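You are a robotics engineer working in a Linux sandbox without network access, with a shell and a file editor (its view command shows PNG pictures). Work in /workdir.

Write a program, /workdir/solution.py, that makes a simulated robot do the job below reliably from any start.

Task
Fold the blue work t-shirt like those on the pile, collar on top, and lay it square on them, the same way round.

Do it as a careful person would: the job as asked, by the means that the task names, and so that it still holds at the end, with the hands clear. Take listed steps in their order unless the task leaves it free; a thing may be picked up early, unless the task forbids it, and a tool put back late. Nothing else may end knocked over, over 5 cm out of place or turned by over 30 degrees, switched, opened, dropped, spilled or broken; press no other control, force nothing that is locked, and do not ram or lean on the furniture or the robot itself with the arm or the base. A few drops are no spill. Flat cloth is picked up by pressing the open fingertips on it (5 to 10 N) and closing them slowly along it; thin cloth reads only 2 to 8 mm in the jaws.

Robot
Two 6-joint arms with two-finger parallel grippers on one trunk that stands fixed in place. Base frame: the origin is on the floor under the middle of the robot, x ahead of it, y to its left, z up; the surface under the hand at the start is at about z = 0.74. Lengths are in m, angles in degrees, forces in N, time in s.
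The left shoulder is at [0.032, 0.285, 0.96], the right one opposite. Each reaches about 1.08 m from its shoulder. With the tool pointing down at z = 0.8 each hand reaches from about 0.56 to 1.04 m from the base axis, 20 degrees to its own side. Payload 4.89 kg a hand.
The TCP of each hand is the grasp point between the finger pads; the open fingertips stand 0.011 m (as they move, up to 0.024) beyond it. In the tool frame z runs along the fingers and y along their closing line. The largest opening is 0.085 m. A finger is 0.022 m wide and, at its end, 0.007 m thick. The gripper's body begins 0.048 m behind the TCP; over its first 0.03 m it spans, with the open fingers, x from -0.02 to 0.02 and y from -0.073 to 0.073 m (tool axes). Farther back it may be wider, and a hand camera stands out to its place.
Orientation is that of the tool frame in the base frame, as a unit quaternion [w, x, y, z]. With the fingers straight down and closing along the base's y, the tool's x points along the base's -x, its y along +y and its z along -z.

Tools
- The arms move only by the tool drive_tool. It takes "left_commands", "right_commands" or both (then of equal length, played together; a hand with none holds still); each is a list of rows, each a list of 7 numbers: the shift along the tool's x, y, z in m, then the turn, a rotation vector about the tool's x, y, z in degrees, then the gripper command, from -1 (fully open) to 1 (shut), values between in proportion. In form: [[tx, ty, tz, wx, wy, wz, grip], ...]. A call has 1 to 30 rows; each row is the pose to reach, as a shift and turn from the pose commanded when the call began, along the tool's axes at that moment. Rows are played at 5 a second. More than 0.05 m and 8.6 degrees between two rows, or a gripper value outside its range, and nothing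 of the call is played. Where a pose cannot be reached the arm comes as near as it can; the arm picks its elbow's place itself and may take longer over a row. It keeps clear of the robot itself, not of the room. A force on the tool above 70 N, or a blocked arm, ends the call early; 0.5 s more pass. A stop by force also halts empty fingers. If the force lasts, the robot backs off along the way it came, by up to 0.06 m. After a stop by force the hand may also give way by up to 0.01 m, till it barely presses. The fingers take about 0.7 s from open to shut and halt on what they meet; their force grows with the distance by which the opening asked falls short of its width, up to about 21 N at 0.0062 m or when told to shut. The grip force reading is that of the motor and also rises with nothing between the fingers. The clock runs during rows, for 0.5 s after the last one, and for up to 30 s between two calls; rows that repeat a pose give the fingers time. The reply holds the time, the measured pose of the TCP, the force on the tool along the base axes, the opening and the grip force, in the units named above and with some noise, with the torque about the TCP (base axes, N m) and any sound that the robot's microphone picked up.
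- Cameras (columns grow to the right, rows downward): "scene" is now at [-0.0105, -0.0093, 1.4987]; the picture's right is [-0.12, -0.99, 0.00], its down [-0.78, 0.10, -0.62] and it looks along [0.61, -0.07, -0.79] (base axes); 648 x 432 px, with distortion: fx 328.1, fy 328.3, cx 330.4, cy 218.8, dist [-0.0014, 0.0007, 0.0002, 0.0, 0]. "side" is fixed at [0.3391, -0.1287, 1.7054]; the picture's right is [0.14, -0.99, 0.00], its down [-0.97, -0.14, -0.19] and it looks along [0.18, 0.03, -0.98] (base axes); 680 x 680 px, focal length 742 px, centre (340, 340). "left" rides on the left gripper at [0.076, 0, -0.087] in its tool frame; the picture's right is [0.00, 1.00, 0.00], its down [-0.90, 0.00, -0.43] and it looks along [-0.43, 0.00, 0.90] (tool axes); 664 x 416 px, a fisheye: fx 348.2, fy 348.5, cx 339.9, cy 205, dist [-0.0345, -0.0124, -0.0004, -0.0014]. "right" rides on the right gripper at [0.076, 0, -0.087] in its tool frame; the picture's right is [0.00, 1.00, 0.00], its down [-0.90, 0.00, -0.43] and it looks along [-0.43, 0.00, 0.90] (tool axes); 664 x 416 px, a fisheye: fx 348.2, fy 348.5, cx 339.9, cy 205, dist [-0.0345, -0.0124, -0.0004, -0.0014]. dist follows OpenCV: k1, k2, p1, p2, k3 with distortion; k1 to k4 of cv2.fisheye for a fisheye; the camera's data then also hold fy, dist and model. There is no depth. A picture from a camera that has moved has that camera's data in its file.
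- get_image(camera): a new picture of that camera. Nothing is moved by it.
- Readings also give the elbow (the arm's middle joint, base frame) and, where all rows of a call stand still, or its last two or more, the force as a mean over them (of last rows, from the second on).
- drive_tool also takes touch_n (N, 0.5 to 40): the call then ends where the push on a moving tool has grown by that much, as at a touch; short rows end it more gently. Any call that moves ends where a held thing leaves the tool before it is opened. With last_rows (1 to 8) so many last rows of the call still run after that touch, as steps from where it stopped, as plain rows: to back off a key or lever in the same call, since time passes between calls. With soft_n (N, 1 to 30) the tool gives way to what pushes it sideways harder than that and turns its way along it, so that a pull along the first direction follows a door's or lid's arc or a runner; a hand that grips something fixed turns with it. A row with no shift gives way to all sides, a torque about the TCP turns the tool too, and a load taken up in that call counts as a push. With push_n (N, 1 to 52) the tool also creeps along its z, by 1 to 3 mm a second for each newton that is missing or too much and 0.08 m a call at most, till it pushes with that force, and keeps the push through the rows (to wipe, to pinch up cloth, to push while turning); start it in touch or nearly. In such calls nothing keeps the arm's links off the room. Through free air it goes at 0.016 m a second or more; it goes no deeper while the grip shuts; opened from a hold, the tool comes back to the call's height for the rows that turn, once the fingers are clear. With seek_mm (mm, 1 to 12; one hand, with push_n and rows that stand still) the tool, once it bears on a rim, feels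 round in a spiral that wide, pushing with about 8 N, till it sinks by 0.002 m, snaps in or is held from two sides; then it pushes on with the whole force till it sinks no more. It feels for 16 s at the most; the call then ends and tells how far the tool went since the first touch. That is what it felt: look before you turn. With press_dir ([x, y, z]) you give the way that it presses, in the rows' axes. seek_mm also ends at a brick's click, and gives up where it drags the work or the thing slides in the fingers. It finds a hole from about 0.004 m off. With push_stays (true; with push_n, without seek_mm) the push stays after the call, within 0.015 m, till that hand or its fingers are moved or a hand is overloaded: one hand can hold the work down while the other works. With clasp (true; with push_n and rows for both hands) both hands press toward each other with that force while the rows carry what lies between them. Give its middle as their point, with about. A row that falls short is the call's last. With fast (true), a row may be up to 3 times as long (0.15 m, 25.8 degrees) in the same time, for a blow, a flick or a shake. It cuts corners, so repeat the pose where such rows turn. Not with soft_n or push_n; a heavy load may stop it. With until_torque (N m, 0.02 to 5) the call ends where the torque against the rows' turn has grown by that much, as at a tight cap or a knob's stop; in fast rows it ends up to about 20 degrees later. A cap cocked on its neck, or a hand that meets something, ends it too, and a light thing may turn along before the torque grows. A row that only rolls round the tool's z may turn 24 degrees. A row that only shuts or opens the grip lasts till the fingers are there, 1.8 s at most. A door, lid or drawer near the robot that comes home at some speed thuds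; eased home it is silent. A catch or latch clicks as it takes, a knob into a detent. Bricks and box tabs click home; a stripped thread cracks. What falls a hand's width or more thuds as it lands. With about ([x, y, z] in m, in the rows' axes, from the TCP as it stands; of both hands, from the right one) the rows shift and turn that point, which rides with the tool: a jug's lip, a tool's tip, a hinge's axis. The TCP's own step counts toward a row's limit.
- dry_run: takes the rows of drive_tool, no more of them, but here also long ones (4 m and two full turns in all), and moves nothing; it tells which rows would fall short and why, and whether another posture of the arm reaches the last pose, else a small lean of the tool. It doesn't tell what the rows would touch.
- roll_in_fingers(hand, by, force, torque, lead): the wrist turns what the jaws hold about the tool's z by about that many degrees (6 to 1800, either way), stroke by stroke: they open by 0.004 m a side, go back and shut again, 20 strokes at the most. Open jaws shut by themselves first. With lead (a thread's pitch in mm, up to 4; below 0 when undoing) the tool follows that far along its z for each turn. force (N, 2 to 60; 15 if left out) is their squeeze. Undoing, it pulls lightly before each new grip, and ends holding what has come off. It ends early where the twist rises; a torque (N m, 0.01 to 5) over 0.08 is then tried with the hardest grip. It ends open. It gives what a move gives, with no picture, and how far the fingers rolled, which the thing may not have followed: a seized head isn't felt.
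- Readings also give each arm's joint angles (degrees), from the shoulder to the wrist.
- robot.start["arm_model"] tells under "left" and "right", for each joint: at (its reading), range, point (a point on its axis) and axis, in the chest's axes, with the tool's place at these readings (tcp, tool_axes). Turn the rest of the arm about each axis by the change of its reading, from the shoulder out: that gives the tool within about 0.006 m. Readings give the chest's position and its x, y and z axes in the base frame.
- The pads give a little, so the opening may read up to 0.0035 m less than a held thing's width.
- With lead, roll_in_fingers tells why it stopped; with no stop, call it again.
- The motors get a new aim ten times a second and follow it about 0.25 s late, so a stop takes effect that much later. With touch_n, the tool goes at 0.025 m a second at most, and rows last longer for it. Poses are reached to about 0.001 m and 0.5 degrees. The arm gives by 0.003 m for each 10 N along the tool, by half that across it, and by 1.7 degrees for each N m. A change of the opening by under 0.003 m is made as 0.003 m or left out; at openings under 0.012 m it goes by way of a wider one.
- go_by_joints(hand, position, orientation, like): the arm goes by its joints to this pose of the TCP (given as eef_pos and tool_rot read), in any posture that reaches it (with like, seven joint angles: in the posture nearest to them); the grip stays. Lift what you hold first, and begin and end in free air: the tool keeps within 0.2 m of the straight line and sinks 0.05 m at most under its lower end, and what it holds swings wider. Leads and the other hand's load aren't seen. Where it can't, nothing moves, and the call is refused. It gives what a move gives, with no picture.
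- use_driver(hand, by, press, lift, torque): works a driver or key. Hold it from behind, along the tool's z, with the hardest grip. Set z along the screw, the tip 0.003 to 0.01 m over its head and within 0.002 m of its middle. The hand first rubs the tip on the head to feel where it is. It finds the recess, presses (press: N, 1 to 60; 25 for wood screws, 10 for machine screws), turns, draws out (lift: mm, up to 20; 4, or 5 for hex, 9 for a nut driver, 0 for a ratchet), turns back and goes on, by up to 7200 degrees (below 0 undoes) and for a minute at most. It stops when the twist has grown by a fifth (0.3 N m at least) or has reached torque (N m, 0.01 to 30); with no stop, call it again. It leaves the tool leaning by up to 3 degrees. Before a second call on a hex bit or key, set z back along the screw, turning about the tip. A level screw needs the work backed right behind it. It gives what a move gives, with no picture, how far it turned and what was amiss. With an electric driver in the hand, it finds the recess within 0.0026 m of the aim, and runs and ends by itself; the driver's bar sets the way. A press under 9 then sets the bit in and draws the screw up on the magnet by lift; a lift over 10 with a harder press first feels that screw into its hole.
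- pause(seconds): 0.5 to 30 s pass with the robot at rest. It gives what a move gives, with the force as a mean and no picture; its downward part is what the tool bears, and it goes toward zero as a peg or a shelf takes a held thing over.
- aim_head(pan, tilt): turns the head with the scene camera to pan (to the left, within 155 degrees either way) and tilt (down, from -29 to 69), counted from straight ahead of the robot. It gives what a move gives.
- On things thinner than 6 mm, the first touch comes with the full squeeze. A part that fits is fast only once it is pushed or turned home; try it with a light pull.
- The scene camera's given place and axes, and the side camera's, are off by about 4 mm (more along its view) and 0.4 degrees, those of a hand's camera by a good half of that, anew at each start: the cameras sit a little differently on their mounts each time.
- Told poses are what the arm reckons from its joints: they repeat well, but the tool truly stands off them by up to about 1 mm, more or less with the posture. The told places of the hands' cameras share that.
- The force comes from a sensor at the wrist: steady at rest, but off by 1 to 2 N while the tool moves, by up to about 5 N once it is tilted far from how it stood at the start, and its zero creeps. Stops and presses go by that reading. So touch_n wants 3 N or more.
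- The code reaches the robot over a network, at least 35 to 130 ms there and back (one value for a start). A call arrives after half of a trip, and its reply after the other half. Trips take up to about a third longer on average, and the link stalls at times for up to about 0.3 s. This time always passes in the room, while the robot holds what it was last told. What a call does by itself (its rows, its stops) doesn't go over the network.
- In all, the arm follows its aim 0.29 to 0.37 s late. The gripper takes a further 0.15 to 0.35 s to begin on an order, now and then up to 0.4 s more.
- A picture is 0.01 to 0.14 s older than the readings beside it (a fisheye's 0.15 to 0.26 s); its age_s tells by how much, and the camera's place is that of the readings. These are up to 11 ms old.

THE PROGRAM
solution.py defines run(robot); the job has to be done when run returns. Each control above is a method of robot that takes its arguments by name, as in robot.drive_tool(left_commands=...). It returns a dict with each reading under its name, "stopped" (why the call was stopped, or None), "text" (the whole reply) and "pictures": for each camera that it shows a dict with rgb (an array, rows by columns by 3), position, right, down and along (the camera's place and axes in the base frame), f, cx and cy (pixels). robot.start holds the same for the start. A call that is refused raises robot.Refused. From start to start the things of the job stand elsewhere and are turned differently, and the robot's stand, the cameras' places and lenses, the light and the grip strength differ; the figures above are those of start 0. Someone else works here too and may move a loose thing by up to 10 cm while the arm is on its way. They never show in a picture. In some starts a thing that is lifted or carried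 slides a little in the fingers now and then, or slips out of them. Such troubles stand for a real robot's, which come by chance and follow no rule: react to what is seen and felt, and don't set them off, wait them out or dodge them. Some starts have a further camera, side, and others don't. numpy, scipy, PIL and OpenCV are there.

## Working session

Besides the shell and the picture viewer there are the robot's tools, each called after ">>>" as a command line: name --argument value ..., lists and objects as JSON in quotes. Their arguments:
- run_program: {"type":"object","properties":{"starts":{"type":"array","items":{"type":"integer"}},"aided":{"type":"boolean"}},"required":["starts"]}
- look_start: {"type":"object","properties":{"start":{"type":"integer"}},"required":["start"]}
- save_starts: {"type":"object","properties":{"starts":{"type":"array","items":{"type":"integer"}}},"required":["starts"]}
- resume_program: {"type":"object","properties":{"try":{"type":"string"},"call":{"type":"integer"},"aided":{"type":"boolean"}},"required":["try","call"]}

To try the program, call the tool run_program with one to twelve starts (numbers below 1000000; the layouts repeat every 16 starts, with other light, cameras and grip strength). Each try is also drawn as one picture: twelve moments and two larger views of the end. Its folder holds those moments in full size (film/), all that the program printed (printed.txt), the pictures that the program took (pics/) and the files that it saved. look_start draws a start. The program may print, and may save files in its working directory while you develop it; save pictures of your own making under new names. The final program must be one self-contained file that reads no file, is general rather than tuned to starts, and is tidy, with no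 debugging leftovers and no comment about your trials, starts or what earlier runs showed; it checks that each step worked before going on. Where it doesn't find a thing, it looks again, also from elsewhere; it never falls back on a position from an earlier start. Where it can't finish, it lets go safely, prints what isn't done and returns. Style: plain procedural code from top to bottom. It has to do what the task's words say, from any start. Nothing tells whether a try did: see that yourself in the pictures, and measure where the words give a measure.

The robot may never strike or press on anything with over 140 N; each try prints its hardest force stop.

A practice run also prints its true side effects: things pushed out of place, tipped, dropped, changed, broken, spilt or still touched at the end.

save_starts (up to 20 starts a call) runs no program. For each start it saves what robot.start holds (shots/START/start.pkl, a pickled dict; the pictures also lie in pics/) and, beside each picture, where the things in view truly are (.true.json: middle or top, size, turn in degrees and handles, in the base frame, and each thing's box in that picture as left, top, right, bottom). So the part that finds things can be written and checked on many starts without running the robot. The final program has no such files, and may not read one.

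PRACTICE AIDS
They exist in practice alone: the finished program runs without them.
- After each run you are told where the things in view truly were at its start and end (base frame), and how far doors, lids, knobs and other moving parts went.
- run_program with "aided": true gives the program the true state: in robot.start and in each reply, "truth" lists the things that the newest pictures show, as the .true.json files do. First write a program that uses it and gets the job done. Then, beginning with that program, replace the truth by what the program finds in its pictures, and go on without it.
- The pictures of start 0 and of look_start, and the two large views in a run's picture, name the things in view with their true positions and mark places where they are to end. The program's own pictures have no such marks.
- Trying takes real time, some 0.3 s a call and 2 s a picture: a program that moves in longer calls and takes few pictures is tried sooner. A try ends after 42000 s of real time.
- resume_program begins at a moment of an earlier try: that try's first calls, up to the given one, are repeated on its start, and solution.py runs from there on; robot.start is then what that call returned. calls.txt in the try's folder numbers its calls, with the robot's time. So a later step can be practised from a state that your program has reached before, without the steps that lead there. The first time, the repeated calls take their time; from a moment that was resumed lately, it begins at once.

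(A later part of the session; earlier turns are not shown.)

View /workdir/v/m1.png

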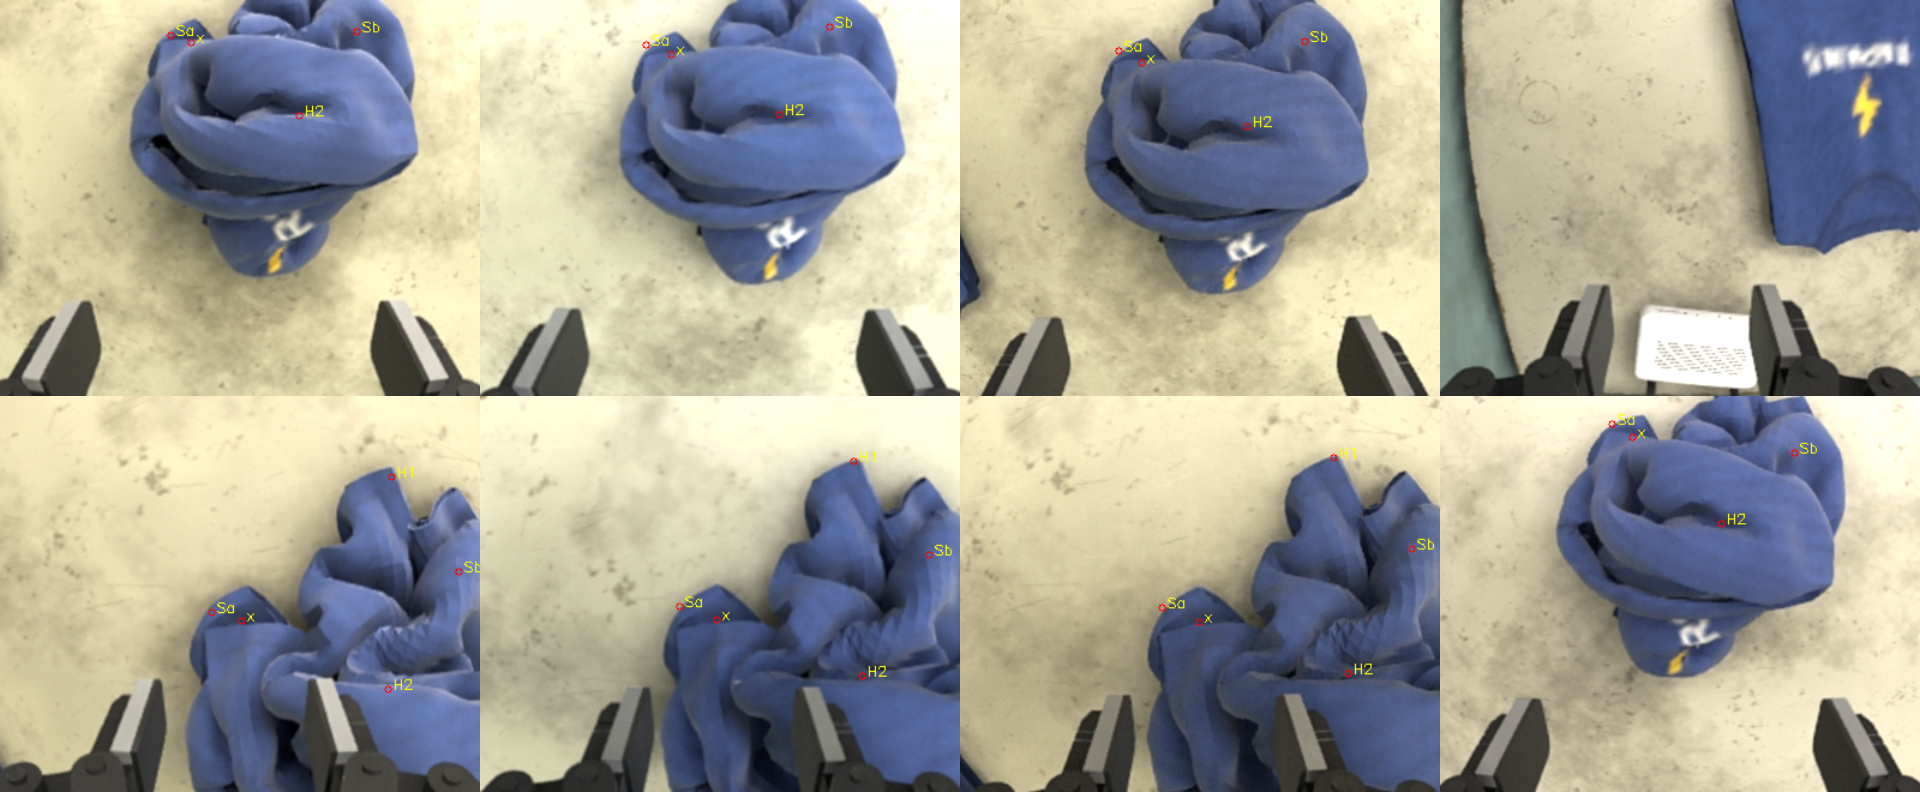

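View /workdir/v/m0.png

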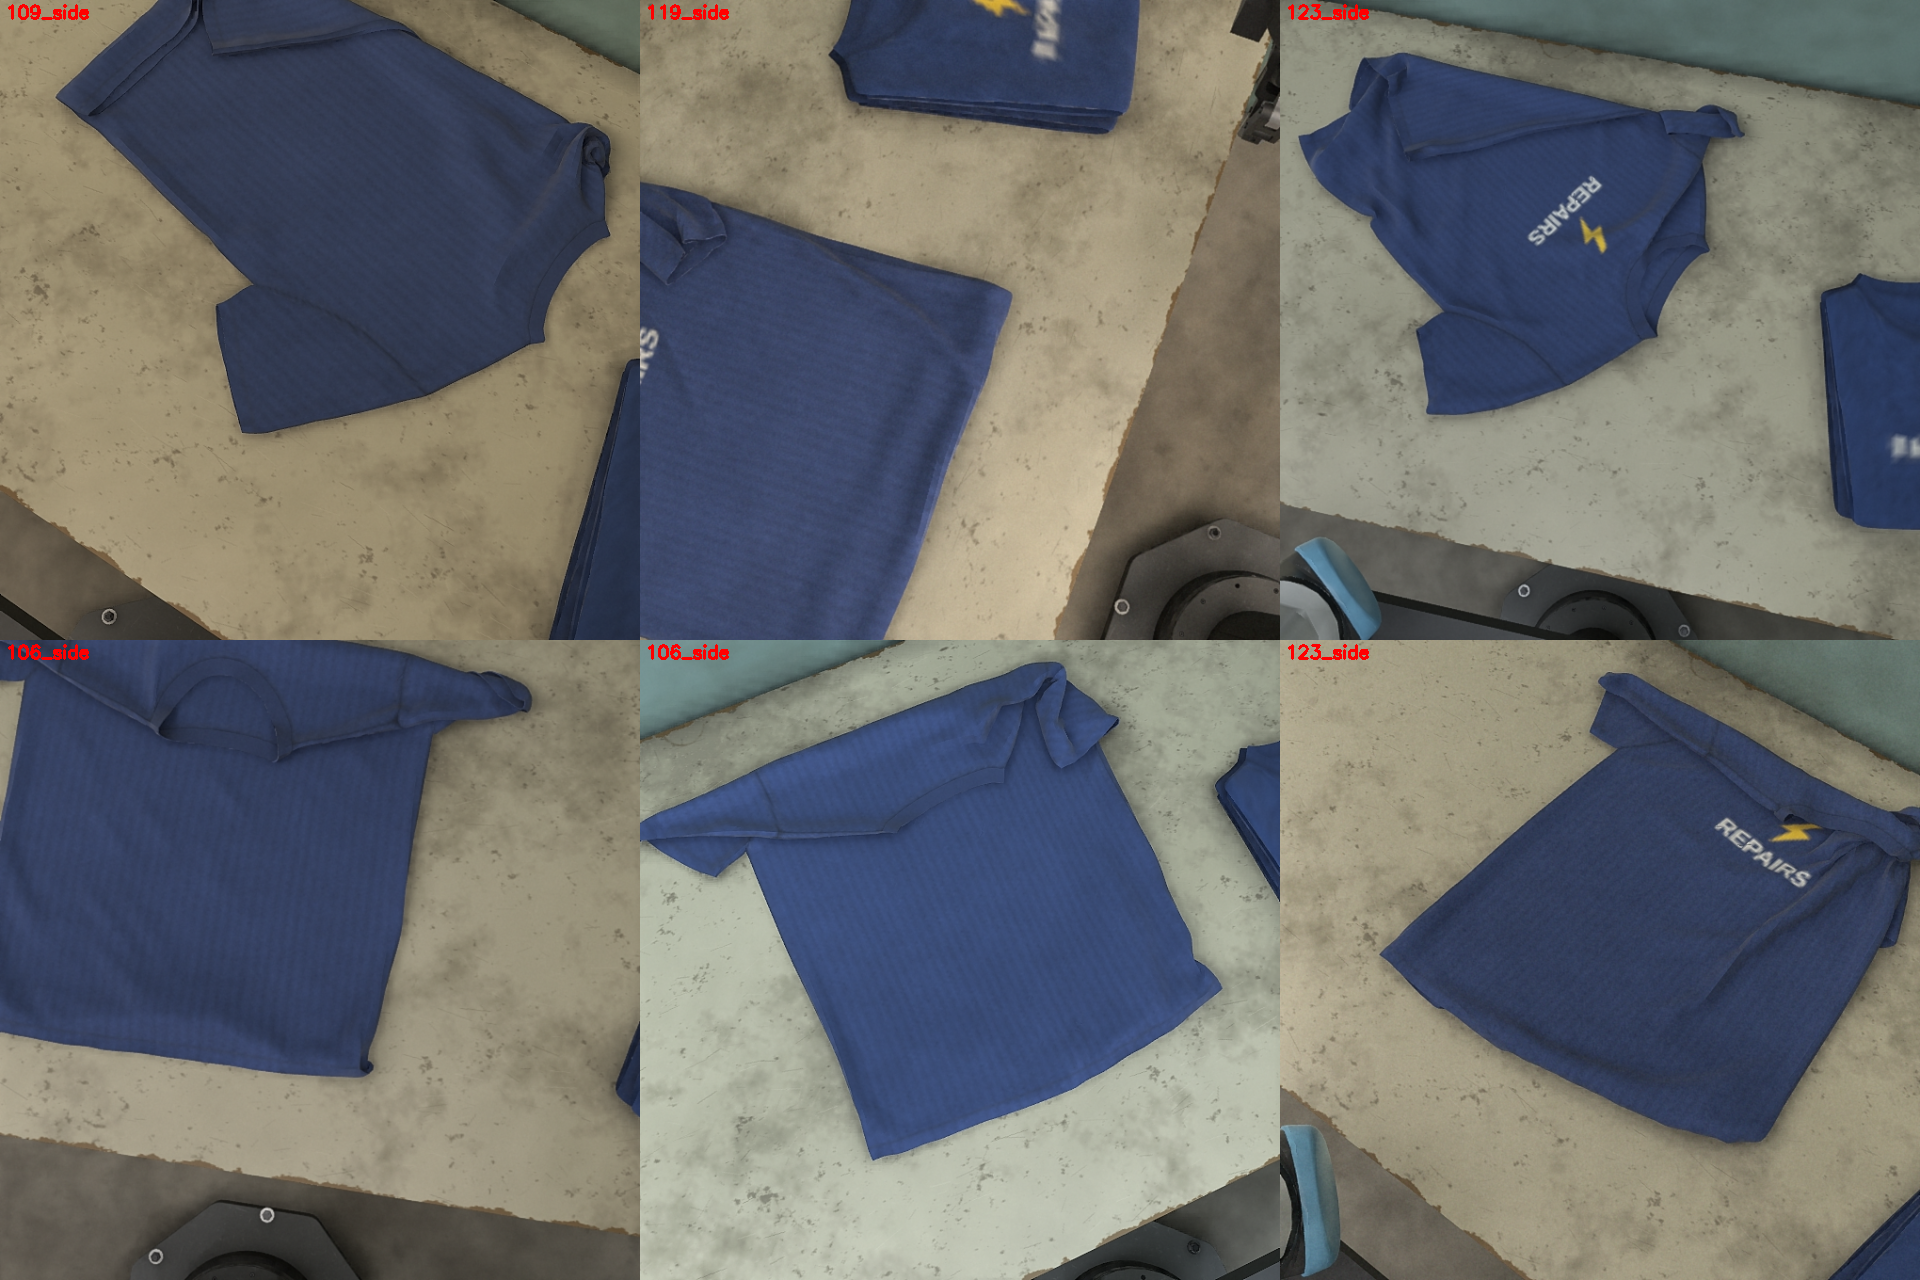

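```bash
cd /workdir && wc -l dev/*.py && cat dev/core.py
```

```text
  343 dev/core.py
    9 dev/e1.py
   17 dev/e2.py
   19 dev/e3.py
   32 dev/e4.py
   33 dev/e5.py
   68 dev/e6.py
  204 dev/e7.py
   45 dev/e8.py
  249 dev/fold.py
  125 dev/grip.py
  357 dev/lib.py
  100 dev/shape.py
  213 dev/spread.py
   80 dev/survey.py
 1894 total
import time, pickle  #dbg
import numpy as np
import cv2
from scipy import ndimage
from scipy.spatial.transform import Rotation

HANDS = ("left", "right")
OTHER = {"left": "right", "right": "left"}
OUT = {"left": 1.0, "right": -1.0}
UP = np.array([0.0, 0.0, 1.0])
TABLE = 0.74
UPPER, FORE, OFFSET, WRIST, TOOL = 0.425, 0.392, 0.127, 0.1, 0.242
FOOT = {"left": np.array([0.06, 0.42, 0.96]), "right": np.array([0.06, -0.42, 0.96])}
CELL = 0.003
GRID = np.stack(np.meshgrid(np.arange(0.1, 1.6, CELL), np.arange(-1.4, 1.3, CELL), indexing="ij"), -1)
S = {}


class Trouble(Exception):
    pass


def note(*a):  #dbg
    with open("log.txt", "a") as f:  #dbg
        print(*[np.round(x, 3).tolist() if isinstance(x, (np.ndarray, float)) else x for x in a], file=f)  #dbg


def save(name, im):  #dbg
    S["n"] = S.get("n", 0) + 1  #dbg
    cv2.imwrite(f"d{S['n']:03d}_{name}.png", im)  #dbg


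# ---------------------------------------------------------------- geometry

def unit(v):
    v = np.asarray(v, float)
    return v / (np.linalg.norm(v) + 1e-12)


def heading(deg):
    return np.array([np.cos(np.radians(deg)), np.sin(np.radians(deg))])


def bearing(v):
    return float(np.degrees(np.arctan2(v[1], v[0])))


def wrap(deg, period=360.0):
    return (deg + period / 2) % period - period / 2


def leftward(v):
    return np.array([-v[1], v[0]])


def at(xy, z):
    return np.array([xy[0], xy[1], z])


def turned(axis, deg):
    return Rotation.from_rotvec(unit(axis) * np.radians(deg)).as_matrix()


def down(yaw=0.0, tilt=0.0):
    """Tool pointing down, jaws closing across the heading yaw, fingers tilted toward that heading."""
    return turned(UP, yaw) @ turned([0, -1, 0], tilt) @ np.diag([-1.0, 1.0, -1.0])


def posture(hand, p, R):
    """Joint places of an arm for a tool pose; span is the distance from shoulder to wrist."""
    wrist = np.asarray(p) - TOOL * R[:, 2]
    d = wrist - FOOT[hand]
    pan = np.arctan2(d[1], d[0]) + OUT[hand] * np.arcsin(OFFSET / max(np.hypot(d[0], d[1]), OFFSET))
    ahead = np.array([np.cos(pan), np.sin(pan), 0.0])
    across = np.cross(UP, ahead)
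    link = unit(np.cross(R[:, 2], across))
    cuff = wrist - WRIST * link
    r, h = (cuff - FOOT[hand]) @ ahead, cuff[2] - FOOT[hand][2]
    span = np.hypot(r, h)
    rise = np.arctan2(h, r) + np.arccos(np.clip((UPPER ** 2 + span ** 2 - FORE ** 2) / (2 * UPPER * span), -1, 1))
    roll = np.degrees(np.arctan2(-R[:, 0] @ np.cross(link, R[:, 2]), -R[:, 0] @ link))
    return {"span": span, "roll": roll, "wrist": wrist, "cuff": cuff, "inward": -OUT[hand] * across,
            "elbow": FOOT[hand] + UPPER * (np.cos(rise) * ahead + np.sin(rise) * UP)}


def reaches(hand, p, R, floor=TABLE, most=0.803):
    a = posture(hand, p, R)
    if not (0.19 <= a["span"] <= most and abs(a["roll"]) < 170):
        return False
    bench = S["bench"]
    for end, radius in [(end, r) for *ends, r in limbs(hand, p, R, 0.045)[4:10] for end in ends]:
        if (end[2] - radius < floor + 0.006 or end[0] + radius > bench.get("back", 9) - 0.02
                or end[1] - radius < bench.get("right", -9)):
            return False
    return True


def leaned(hand, p, R, limit=90, floor=TABLE, wish=0):
    """R leaned away from the arm's foot just as far as it takes to reach p; None where p is out of reach."""
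    axis = np.cross(at(np.asarray(p) - FOOT[hand], 0), UP)
    for angle in sorted(range(-30, limit + 1, 2), key=lambda a: abs(a - wish)):
        if reaches(hand, p, turned(axis, angle) @ R, floor):
            return turned(axis, angle) @ R
    return None


def fingertip(width):
    """How far the fingertips stand beyond the TCP at this opening."""
    return np.sqrt(0.0572 ** 2 - (width / 2 - 0.0049) ** 2) - 0.0326


def limbs(hand, p, R, width):
    """The arm as capsules (end, end, radius), the four of the fingers first."""
    a = posture(hand, p, R)
    side, foot, elbow, cuff = a["inward"], FOOT[hand], a["elbow"], a["cuff"]
    half, z = width / 2, R[:, 2]
    parts = []
    for y in (R[:, 1], -R[:, 1]):
        parts += [(p + y * (half + 0.004) + z * (fingertip(width) - 0.006), p + y * (half + 0.008) - z * 0.02, 0.015),
                  (p + y * (half + 0.015) - z * 0.03, p + y * (half / 2 + 0.03) - z * 0.08, 0.024)]
    return parts + [(p - z * 0.07, p - z * 0.1, 0.035), (p - z * 0.095, p - z * 0.095 + R[:, 0] * 0.08, 0.026),
                    (a["wrist"] - z * 0.02, p - z * 0.09, 0.052), (cuff, a["wrist"], 0.06),
                    (cuff - side * OFFSET, cuff + side * 0.02, 0.058), (elbow, cuff - side * OFFSET, 0.058),
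                    (elbow + side * 0.16, elbow, 0.075), (foot + side * 0.138, elbow + side * 0.131, 0.066),
                    (foot, foot + side * 0.17, 0.075), (foot - UP * 0.15, foot, 0.08)]


def beads(parts):
    """Capsules as rows of spheres: x, y, z, radius."""
    return np.array([[*(a + (b - a) * s), r] for a, b, r in parts
                     for s in np.linspace(0, 1, int(np.linalg.norm(b - a) / (0.6 * r)) + 2)])


def clearance(poses, width=0.045):
    """Smallest gap between the two arms at these tool poses."""
    a, b = (beads(limbs(h, *poses[h][:2], width)) for h in HANDS)
    return float((np.linalg.norm(a[:, None, :3] - b[None, :, :3], axis=-1) - a[:, None, 3] - b[None, :, 3]).min())


# ---------------------------------------------------------------- motion

def pose(hand):
    w, x, y, z = S["now"][hand + "_tool_rot"]
    return np.array(S["now"][hand + "_eef_pos"], float), Rotation.from_quat([x, y, z, w]).as_matrix()


def opening(hand):
    return S["now"][hand + "_grip_width"]


def holds(hand):
    return S["jaw"][hand] == 0 and opening(hand) > 0.0012


def take(reply):
    if "left_eef_pos" in reply:
        S["now"] = reply
    return reply


def play(paths, **options):
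    """Play rows of (position, rotation, opening) for one or both hands; returns why it stopped, if it did."""
    count = len(next(iter(paths.values())))
    for first in range(0, count, 30):
        commands = {}
        for hand, path in paths.items():
            p0, R0 = pose(hand)
            commands[hand + "_commands"] = [
                [float(v) for v in (*R0.T @ (p - p0), *Rotation.from_matrix(R0.T @ R).as_rotvec(degrees=True),
                                    np.clip(1 - 2 * w / 0.085, -1, 1))] for p, R, w in path[first:first + 30]]
            S["jaw"][hand] = path[first:first + 30][-1][2]
        t0 = time.time()  #dbg
        r = take(S["robot"].drive_tool(**commands, **options))
        extra = [l for l in r["text"].split("\n") if l and not l.startswith(("left_", "right_", "time_s", "chest", "head", "left joints", "right joints", "truth"))]  #dbg
        if extra: note("   >>", " / ".join(extra)[:300])  #dbg
        note(f"t={r['time_s']:.1f} n={min(30, count - first)} real={time.time() - t0:.0f}", *[f"| {h[0]} {np.round(r[h+'_eef_pos'],3)} F{r[h+'_wrist_force']} w={r[h+'_grip_width']}" for h in HANDS])  #dbg
        if r["stopped"]:
            return r["stopped"]
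        if any(np.linalg.norm(pose(h)[0] - paths[h][first:first + 30][-1][0]) > 0.015 for h in paths):
            return "fell short"
    return None


def rows(ways, step):
    """Rows from the present poses through waypoints (position, rotation[, opening]), the hands in step."""
    last = {h: pose(h) for h in ways}
    width = dict(S["jaw"])
    paths = {h: [] for h in ways}
    for k in range(len(next(iter(ways.values())))):
        legs, count = {}, 1
        for h, way in ways.items():
            (p0, R0), (p, R) = last[h], way[k][:2]
            width[h] = way[k][2] if len(way[k]) > 2 else width[h]
            spin = Rotation.from_matrix(R0.T @ R).as_rotvec()
            count = max(count, int(np.ceil(max(np.linalg.norm(p - p0) / step, np.degrees(np.linalg.norm(spin)) / max(7.8, 170 * step)))))
            legs[h], last[h] = (p0, R0, p, spin), (p, R)
        for h, (p0, R0, p, spin) in legs.items():
            paths[h] += [(p0 + (p - p0) * s, R0 @ Rotation.from_rotvec(spin * s).as_matrix(), width[h])
                         for s in np.arange(1, count + 1) / count]
    return paths


def move(ways, step=0.045, rest=0, **options):
    """Go through the waypoints in rows of this length and wait there for some rows; returns why it stopped, if it did."""
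    paths = {h: path + path[-1:] * rest for h, path in rows(ways, step).items()}
    why = play(paths, **options, **({"fast": True} if step > 0.046 else {}))
    if why in ("fell short",) or (why and "left the tool" in why):
        why = play(rows({h: way[-1:] for h, way in ways.items()}, min(step, 0.045)), **options)
    return why


def spot(hand, p, yaw=0.0, wish=0):
    """A pose at p with the tool as upright as the arm's reach allows, drawn in where p is too far."""
    p = np.asarray(p, float)
    for _ in range(60):
        R = leaned(hand, p, down(yaw), wish=wish)
        if R is not None:
            return p, R
        p = p + 0.01 * unit(FOOT[hand] + [0.45, 0, 0] - p)
    raise Trouble("a place is out of reach")


def set_jaws(hands, width):
    return play({h: [(*pose(h), width)] for h in hands})


# ---------------------------------------------------------------- pictures

def project(pic, points):
    d = (points - np.asarray(pic["position"])).astype(np.float32)
    x, y, z = (d @ np.asarray(pic[k], np.float32) for k in ("right", "down", "along"))
    k = pic.get("dist")
    if pic.get("model") == "fisheye":
        r = np.hypot(x, y) + 1e-9
        t = np.arctan2(r, z)
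        s = t * np.polyval([k[3], k[2], k[1], k[0], 1], t * t) / r
        u, v, ok = x * s, y * s, t < 0.98
    else:
        u, v = x / np.maximum(z, 0.02), y / np.maximum(z, 0.02)
        r2 = u * u + v * v
        ok = (z > 0.02) & (r2 < 4)
        if k is not None:
            s = np.polyval([k[4], k[1], k[0], 1], r2)
            u, v = u * s + 2 * k[2] * u * v + k[3] * (r2 + 2 * u * u), v * s + k[2] * (r2 + 2 * v * v) + 2 * k[3] * u * v
    u, v = u * pic["f"] + pic["cx"], v * pic.get("fy", pic["f"]) + pic["cy"]
    height, width = pic["rgb"].shape[:2]
    return u, v, ok & (u >= 1) & (v >= 1) & (u <= width - 2) & (v <= height - 2)


def rays(pic, u, v):
    x, y = (u - pic["cx"]) / pic["f"], (v - pic["cy"]) / pic.get("fy", pic["f"])
    z = np.ones_like(x)
    if pic.get("model") == "fisheye":
        k, t = pic["dist"], np.linspace(0, 1.4, 200)
        r = np.hypot(x, y) + 1e-9
        t = np.interp(r, t * np.polyval([k[3], k[2], k[1], k[0], 1], t * t), t)
        x, y, z = x / r * np.sin(t), y / r * np.sin(t), np.cos(t)
    d = np.stack([x, y, z], -1) @ np.array([pic["right"], pic["down"], pic["along"]])
    return d / np.linalg.norm(d, axis=-1, keepdims=True)


def behind_arms(pic, camera):
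    """The pixels that show the robot's own arms."""
    height, width = pic["rgb"].shape[:2]
    d = rays(pic, *np.meshgrid(np.arange(1.5, width, 4), np.arange(1.5, height, 4))).astype(np.float32)
    hit = np.zeros(d.shape[:2], bool)
    for hand in HANDS:
        parts = limbs(hand, *pose(hand), opening(hand))
        for bead in beads(parts[:5] if hand == camera else parts):
            c = (bead[:3] - pic["position"]).astype(np.float32)
            hit |= d @ c > np.sqrt(max(c @ c - bead[3] ** 2, 0))
    return cv2.resize(hit.astype(np.uint8), (width, height), interpolation=cv2.INTER_NEAREST) > 0


def picture(camera, reply=None):
    """A picture with its blue cloth, the yellow and white of the print on it, and the arms marked."""
    reply = reply or take(S["robot"].get_image(camera=camera))
    for t in reply.get("truth", []):  #dbg
        if t["name"].startswith("blue"): S["truth"] = t; note("   truth", camera, t.get("own_corners"), t.get("neck"), t.get("lies_open"), t.get("top_z"))  #dbg
    S["piletruth"] = [(t["centre"], t["yaw"] + 90) for t in reply.get("truth", []) if t["name"].startswith("folded")]  #dbg
    pic = dict(reply["pictures"][camera])
    tone = np.log(cv2.GaussianBlur(pic["rgb"].astype(np.float32), (0, 0), 0.9) + 4)
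    blue, green = tone[..., 2] - tone[..., 1], tone[..., 1] - tone[..., 0]
    cloth = ((blue - 0.6 * green > 0.08) & (blue > 0.11)).astype(np.uint8)
    pic["arms"] = behind_arms(pic, camera).astype(np.uint8)
    pic["cloth"] = cv2.morphologyEx(cloth, cv2.MORPH_OPEN, np.ones((3, 3), np.uint8))
    if camera != "side": S["pk"] = S.get("pk", 0) + 1; pickle.dump({"now": {k: v for k, v in S["now"].items() if k not in ("pictures", "truth", "text")}, "camera": camera, "pile": S["pile"], "bench": S["bench"], "truth": S.get("truth"), "pos": pic["position"]}, open(f"p{S['pk']:03d}_{camera}.pkl", "wb")); note("   pic", S["pk"], camera)  #dbg
    pic["tone"] = np.stack([tone[..., 1], green, blue], -1)
    return pic


def head_picture(point):
    d = np.asarray(point, float) - S["eye"]
    tilt = np.clip(np.degrees(np.arctan2(-d[2], np.hypot(d[0], d[1]))), -25, 68)
    if np.hypot(bearing(d) - S["gaze"][0], tilt - S["gaze"][1]) > 4:
        S["gaze"] = (bearing(d), float(tilt))
        take(S["robot"].aim_head(pan=S["gaze"][0], tilt=S["gaze"][1]))
    return picture("scene")


def level(xy, z):
    return np.concatenate([xy, np.full(xy.shape[:-1] + (1,), z)], -1)


def lookup(pic, points):
    """For a sheet of points in the room: where the picture shows cloth, where it shows anything, and the tones."""
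    u, v, ok = project(pic, points)
    u, v = u.astype(np.float32), v.astype(np.float32)
    seen = ok & (cv2.remap(pic["arms"] * 255, u, v, cv2.INTER_LINEAR) == 0)
    cloth = seen & (cv2.remap(pic["cloth"] * 255, u, v, cv2.INTER_LINEAR) > 127)
    return cloth, seen, cv2.remap(pic["tone"], u, v, cv2.INTER_LINEAR)


def blobs(mask, least):
    """The filled patches of a mask with at least so many cells, largest first."""
    labels, count = ndimage.label(ndimage.binary_fill_holes(mask))
    sizes = np.bincount(labels.ravel(), minlength=count + 1)
    return [labels == k for k in np.argsort(-sizes) if k and sizes[k] >= least]


def grown(mask, cells):
    return cv2.dilate(mask.astype(np.uint8), cv2.getStructuringElement(cv2.MORPH_ELLIPSE, (2 * cells + 1,) * 2)) > 0


def cell_of(xy):
    return tuple(np.clip(np.round((np.asarray(xy)[:2] - GRID[0, 0]) / CELL).astype(int), 0, np.array(GRID.shape[:2]) - 1))


def begin(robot):
    S.clear()
    S.update(robot=robot, now=robot.start, gaze=(999.0, 999.0), bench={}, pile=None)
    S["jaw"] = {h: opening(h) if opening(h) > 0.015 else 0.0 for h in HANDS}
    S["eye"] = np.array([-0.03, 0.0, 1.48])


def topview(name, pic, marks=(), lines=(), z=TABLE + 0.004):  #dbg
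    u, v, ok = project(pic, level(GRID, z))  #dbg
    u[~ok] = -9  #dbg
    im = cv2.remap(pic["rgb"][..., ::-1].copy(), u.astype("f4"), v.astype("f4"), cv2.INTER_LINEAR)  #dbg
    for m in marks: cv2.circle(im, tuple(int(x) for x in cell_of(m)[::-1]), 3, (0, 0, 255), 1)  #dbg
    for l in lines: cv2.polylines(im, [np.array([cell_of(m)[::-1] for m in l], np.int32)], True, (0, 255, 255), 1)  #dbg
    save(name, im[:400, 130:830][::-1, ::-1])  #dbg
```

```bash
cd /workdir && cat dev/shape.py dev/survey.py
```

```text
# ---------------------------------------------------------------- the shirt's shape

# Half of the flat shirt's outline from the middle of the neck to the middle of the hem: across, down from the top.
PATTERN = np.array([(0, 0.024), (0.025, 0.022), (0.05, 0.014), (0.075, 0), (0.21, 0.06), (0.345, 0.19), (0.27, 0.29),
                    (0.22, 0.235), (0.22, 0.64), (0, 0.64)])
HALF_BODY, LENGTH = PATTERN[-2]
FOLDED_WIDTH, FOLDED_LENGTH, PILE_TOP = 0.286, 0.372, TABLE + 0.04


def along_line(corners, gap):
    """Evenly spaced points on a chain of straight lines."""
    run = np.concatenate([[0], np.cumsum(np.linalg.norm(np.diff(corners, axis=0), axis=1))])
    s = np.linspace(0, run[-1], int(run[-1] / gap) + 1)
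    return np.stack([np.interp(s, run, corners[:, k]) for k in (0, 1)], -1)


def both_halves(points):  #dbg
    return np.concatenate([points[::-1] * [-1, 1], points])  #dbg


def placed(points, fit):
    """Pattern points on the bench for a fit (x, y of the top's middle, bearing toward the hem)."""
    points, toward = np.asarray(points, float), heading(fit[2])
    return np.asarray(fit[:2]) + points[..., :1] * leftward(toward) + points[..., 1:] * toward


def outline(shirt):
    contour = max(cv2.findContours(shirt.astype(np.uint8), cv2.RETR_EXTERNAL, cv2.CHAIN_APPROX_NONE)[0], key=len)[:, 0]
    points = ndimage.gaussian_filter1d(GRID[contour[:, 1], contour[:, 0]], 1.0, axis=0, mode="wrap")
    return along_line(np.concatenate([points, points[:1]]), 0.004)[:-1]


def bends(edge, reach=5):
    """The angle by which the outline turns at each point, positive at outer corners."""
    before, after = edge - np.roll(edge, reach, 0), np.roll(edge, -reach, 0) - edge
    return np.degrees(np.arctan2(before[:, 0] * after[:, 1] - before[:, 1] * after[:, 0], (before * after).sum(1)))


def find_collars(shirt, seen):
    """Hollows of the outline between two corners that look like the neck: (score, fit), the likeliest first."""
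    edge = outline(shirt)
    bend = bends(edge)
    clear = ~grown(~seen, 2)
    corners = np.flatnonzero((bend > 15) & (bend >= ndimage.maximum_filter1d(bend, 7, mode="wrap")))
    found = []
    for i in corners:
        for j in corners:
            arc = edge[np.arange(i, i + (j - i) % len(edge) + 1) % len(edge)]
            chord = np.linalg.norm(edge[j] - edge[i])
            if not 0.12 < chord < 0.18 or len(arc) * 0.004 > 1.3 * chord or not all(clear[cell_of(p)] for p in arc[3:-3]):
                continue
            middle, across = (edge[i] + edge[j]) / 2, unit(edge[j] - edge[i])
            u, v = (arc - middle) @ across * 2 / chord, (arc - middle) @ leftward(across)
            shape = np.stack([1 - u * u, u * (1 - u * u), np.ones_like(u)], -1)
            terms = np.linalg.lstsq(shape, v, rcond=None)[0]
            rough = np.std(v - shape @ terms) + 0.1 * abs(terms[1])
            if 0.008 < terms[0] < 0.04:
                score = min(terms[0], 0.022) / (rough + 0.001) * min(1, bend[i] / 35, bend[j] / 35) * np.exp(-((chord - 0.15) / 0.03) ** 2)
                found.append((score, np.array([*middle, bearing(leftward(across))])))
    return sorted(found, key=lambda f: -f[0])


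def top_edge(across):
    return float(np.interp(abs(across), *PATTERN[:6].T))


def print_on(cloth, seen, tone):
    """The cells of the light print within a patch of cloth."""
    inner = ~grown(~cloth, 3) & seen
    return inner & (tone[..., 0] > np.median(tone[..., 0][cloth]) + 0.55)


def edge_scan(pic, starts, way, z=TABLE + 0.004, reach=0.2):
    """Where lines from these points along way leave the cloth; lines that the picture does not settle are dropped."""
    steps = np.arange(0, reach, 0.001)
    cloth, seen, _ = lookup(pic, level(starts[:, None] + steps[:, None] * way, z))
    bare = ndimage.minimum_filter1d(seen & ~cloth, 11, axis=1, origin=-5)
    ends = bare.argmax(1)
    good = bare.any(1) & (ends > 3) & cloth[np.arange(len(starts)), ends - 2]
    return (starts + steps[ends, None] * way)[good]


def edge_line(points, way):
    """A straight line through most of these points, running along way: (point, direction)."""
    if len(points) < 4:
        raise Trouble("an edge of the cloth is not in sight")
    s, d = points @ way, points @ leftward(way)
    i, j = np.triu_indices(len(s), len(s) // 3)
    slope = np.median((d[j] - d[i]) / (s[j] - s[i]))
    return way * s.mean() + leftward(way) * np.median(d - slope * (s - s.mean())), unit(way + slope * leftward(way))


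def crossing(first, second):
    return first[0] + first[1] * np.linalg.solve(np.column_stack([first[1], -second[1]]), second[0] - first[0])[0]


def between(a, b, count=12):
    return np.linspace(a, b, count)


# ---------------------------------------------------------------- the bench and what is on it

def bench_edges(pic, seed):
    """Note the first straight colour edges in each direction from a point on the bench."""
    cloth, seen, tone = lookup(pic, level(GRID, TABLE))
    tone = cv2.GaussianBlur(tone * np.float32([1, 4, 2]), (0, 0), 1)
    tone[grown(cloth | ~seen, 7)] = np.nan
    i, j = cell_of(seed)
    for name, axis, way in (("front", 0, -1), ("back", 0, 1), ("right", 1, -1), ("left", 1, 1)):
        band = tone[:, max(j - 100, 0):j + 100] if axis == 0 else tone[max(i - 50, 0):i + 130].transpose(1, 0, 2)
        jumps = np.linalg.norm(band[6:] - band[:-6], axis=-1)
        strong = np.nan_to_num(jumps) > 0.22
        valid = np.isfinite(jumps).sum(1)
        edge = (valid > 30) & (strong.sum(1) > 0.6 * valid)
        order = np.arange((i, j)[axis], len(jumps)) if way > 0 else np.arange((i, j)[axis] - 6, -1, -1)
        blind = np.cumsum(valid[order] <= 30) * CELL
        found = order[edge[order] & (blind < 0.03)]
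        if len(found):
            value = GRID[0, 0, axis] + (found[0] + 3 + 2 * way) * CELL
            S["bench"][name] = (min if way > 0 else max)(value, S["bench"].get(name, value))


def box_of(points):
    """Middle, long axis, length and width of the smallest rectangle round some points."""
    middle, size, angle = cv2.minAreaRect(np.asarray(points, np.float32))
    return np.array(middle, float), heading(angle + (90 if size[0] < size[1] else 0)), max(size), min(size)


def pile_fit(patch, views):
    """The pile's middle and the bearing of its collar end, toward which the yellow of the print lies from the white."""
    middle, axis = box_of(GRID[patch])[:2]
    _, seen, tone = max(views, key=lambda v: print_on(patch, *v[1:]).sum() if (v[1] & patch).sum() > 0.7 * patch.sum() else 0)
    light = print_on(patch, seen, tone)
    if light.sum() < 20:
        raise Trouble("the print on the pile is not in sight")
    blue = tone[..., 2][light]
    lead = -np.mean((blue - blue.mean()) * (GRID[light] @ axis))
    note("lead", lead, light.sum())  #dbg
    return np.array([*middle, bearing(axis * np.sign(lead))])


def park(hand):
    """A pose beside the work from which the arm hides little of the bench."""
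    y = 0.62 if hand == "left" else -0.4
    return (*spot(hand, [0.42, y, 1.05]), 0.045)


def survey():
    """Find the bench's edges, the pile and the loose shirt; returns the place of the shirt."""
    pics = [picture(c, S["robot"].start) for c in ("scene", "left", "right") if c in S["robot"].start["pictures"]]
    scenes = pics[:1]
    ways = {"left": [park("left")], "right": [(*spot("right", [0.5, -0.3, 1.2]), 0.045)]}
    for attempt in range(6):
        move(ways)
        scenes += [head_picture([0.7, y, TABLE]) for y in (0.4, -0.35)]
        pics += scenes[-2:] + [picture("right")]
        views = [lookup(pic, level(GRID, TABLE + 0.02)) for pic in pics]
        seen = np.any([v[1] for v in views], 0)
        cloth = seen & np.all([v[0] | ~v[1] for v in views], 0)
        found = blobs(cloth, 0.004 / CELL ** 2)
        whole = [b for b in found if (grown(b, 3) & ~seen).sum() < 60 and b.sum() * CELL ** 2 > 0.02]
        fill = [b.sum() * CELL ** 2 / np.prod(box_of(GRID[b])[2:]) for b in whole]
        note("survey", [(np.round(GRID[b].mean(0), 3).tolist(), round(b.sum() * CELL ** 2, 3)) for b in found], np.array(fill))  #dbg
        if len(whole) >= 2 and max(fill) > 0.85:
            S["pile"] = pile_fit(whole.pop(int(np.argmax(fill))), views)
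            heap = GRID[whole[0]].mean(0)
            for pic in scenes:
                bench_edges(pic, heap)
            note("pile", S["pile"], "bench", {k: round(float(v), 3) for k, v in S["bench"].items()})  #dbg
            if {"front", "back", "left"} <= set(S["bench"]):
                return heap
        unseen = [grown(b, 3) & ~seen for b in found]
        unseen = [GRID[u].mean(0) for u in unseen if u.sum() >= 60]
        goal = unseen[0] if unseen else np.array([0.55, (-0.6, 0.0)[attempt % 2]])
        ways = {"right": [spot("right", at(goal + [0.05, 0], 1.15))], "left": [spot("left", [0.55, (0.3, 0.7)[attempt % 2], 1.1])]}
        if attempt == 2:
            pics = []
    raise Trouble("the shirt, the pile and the bench were not all found")
```

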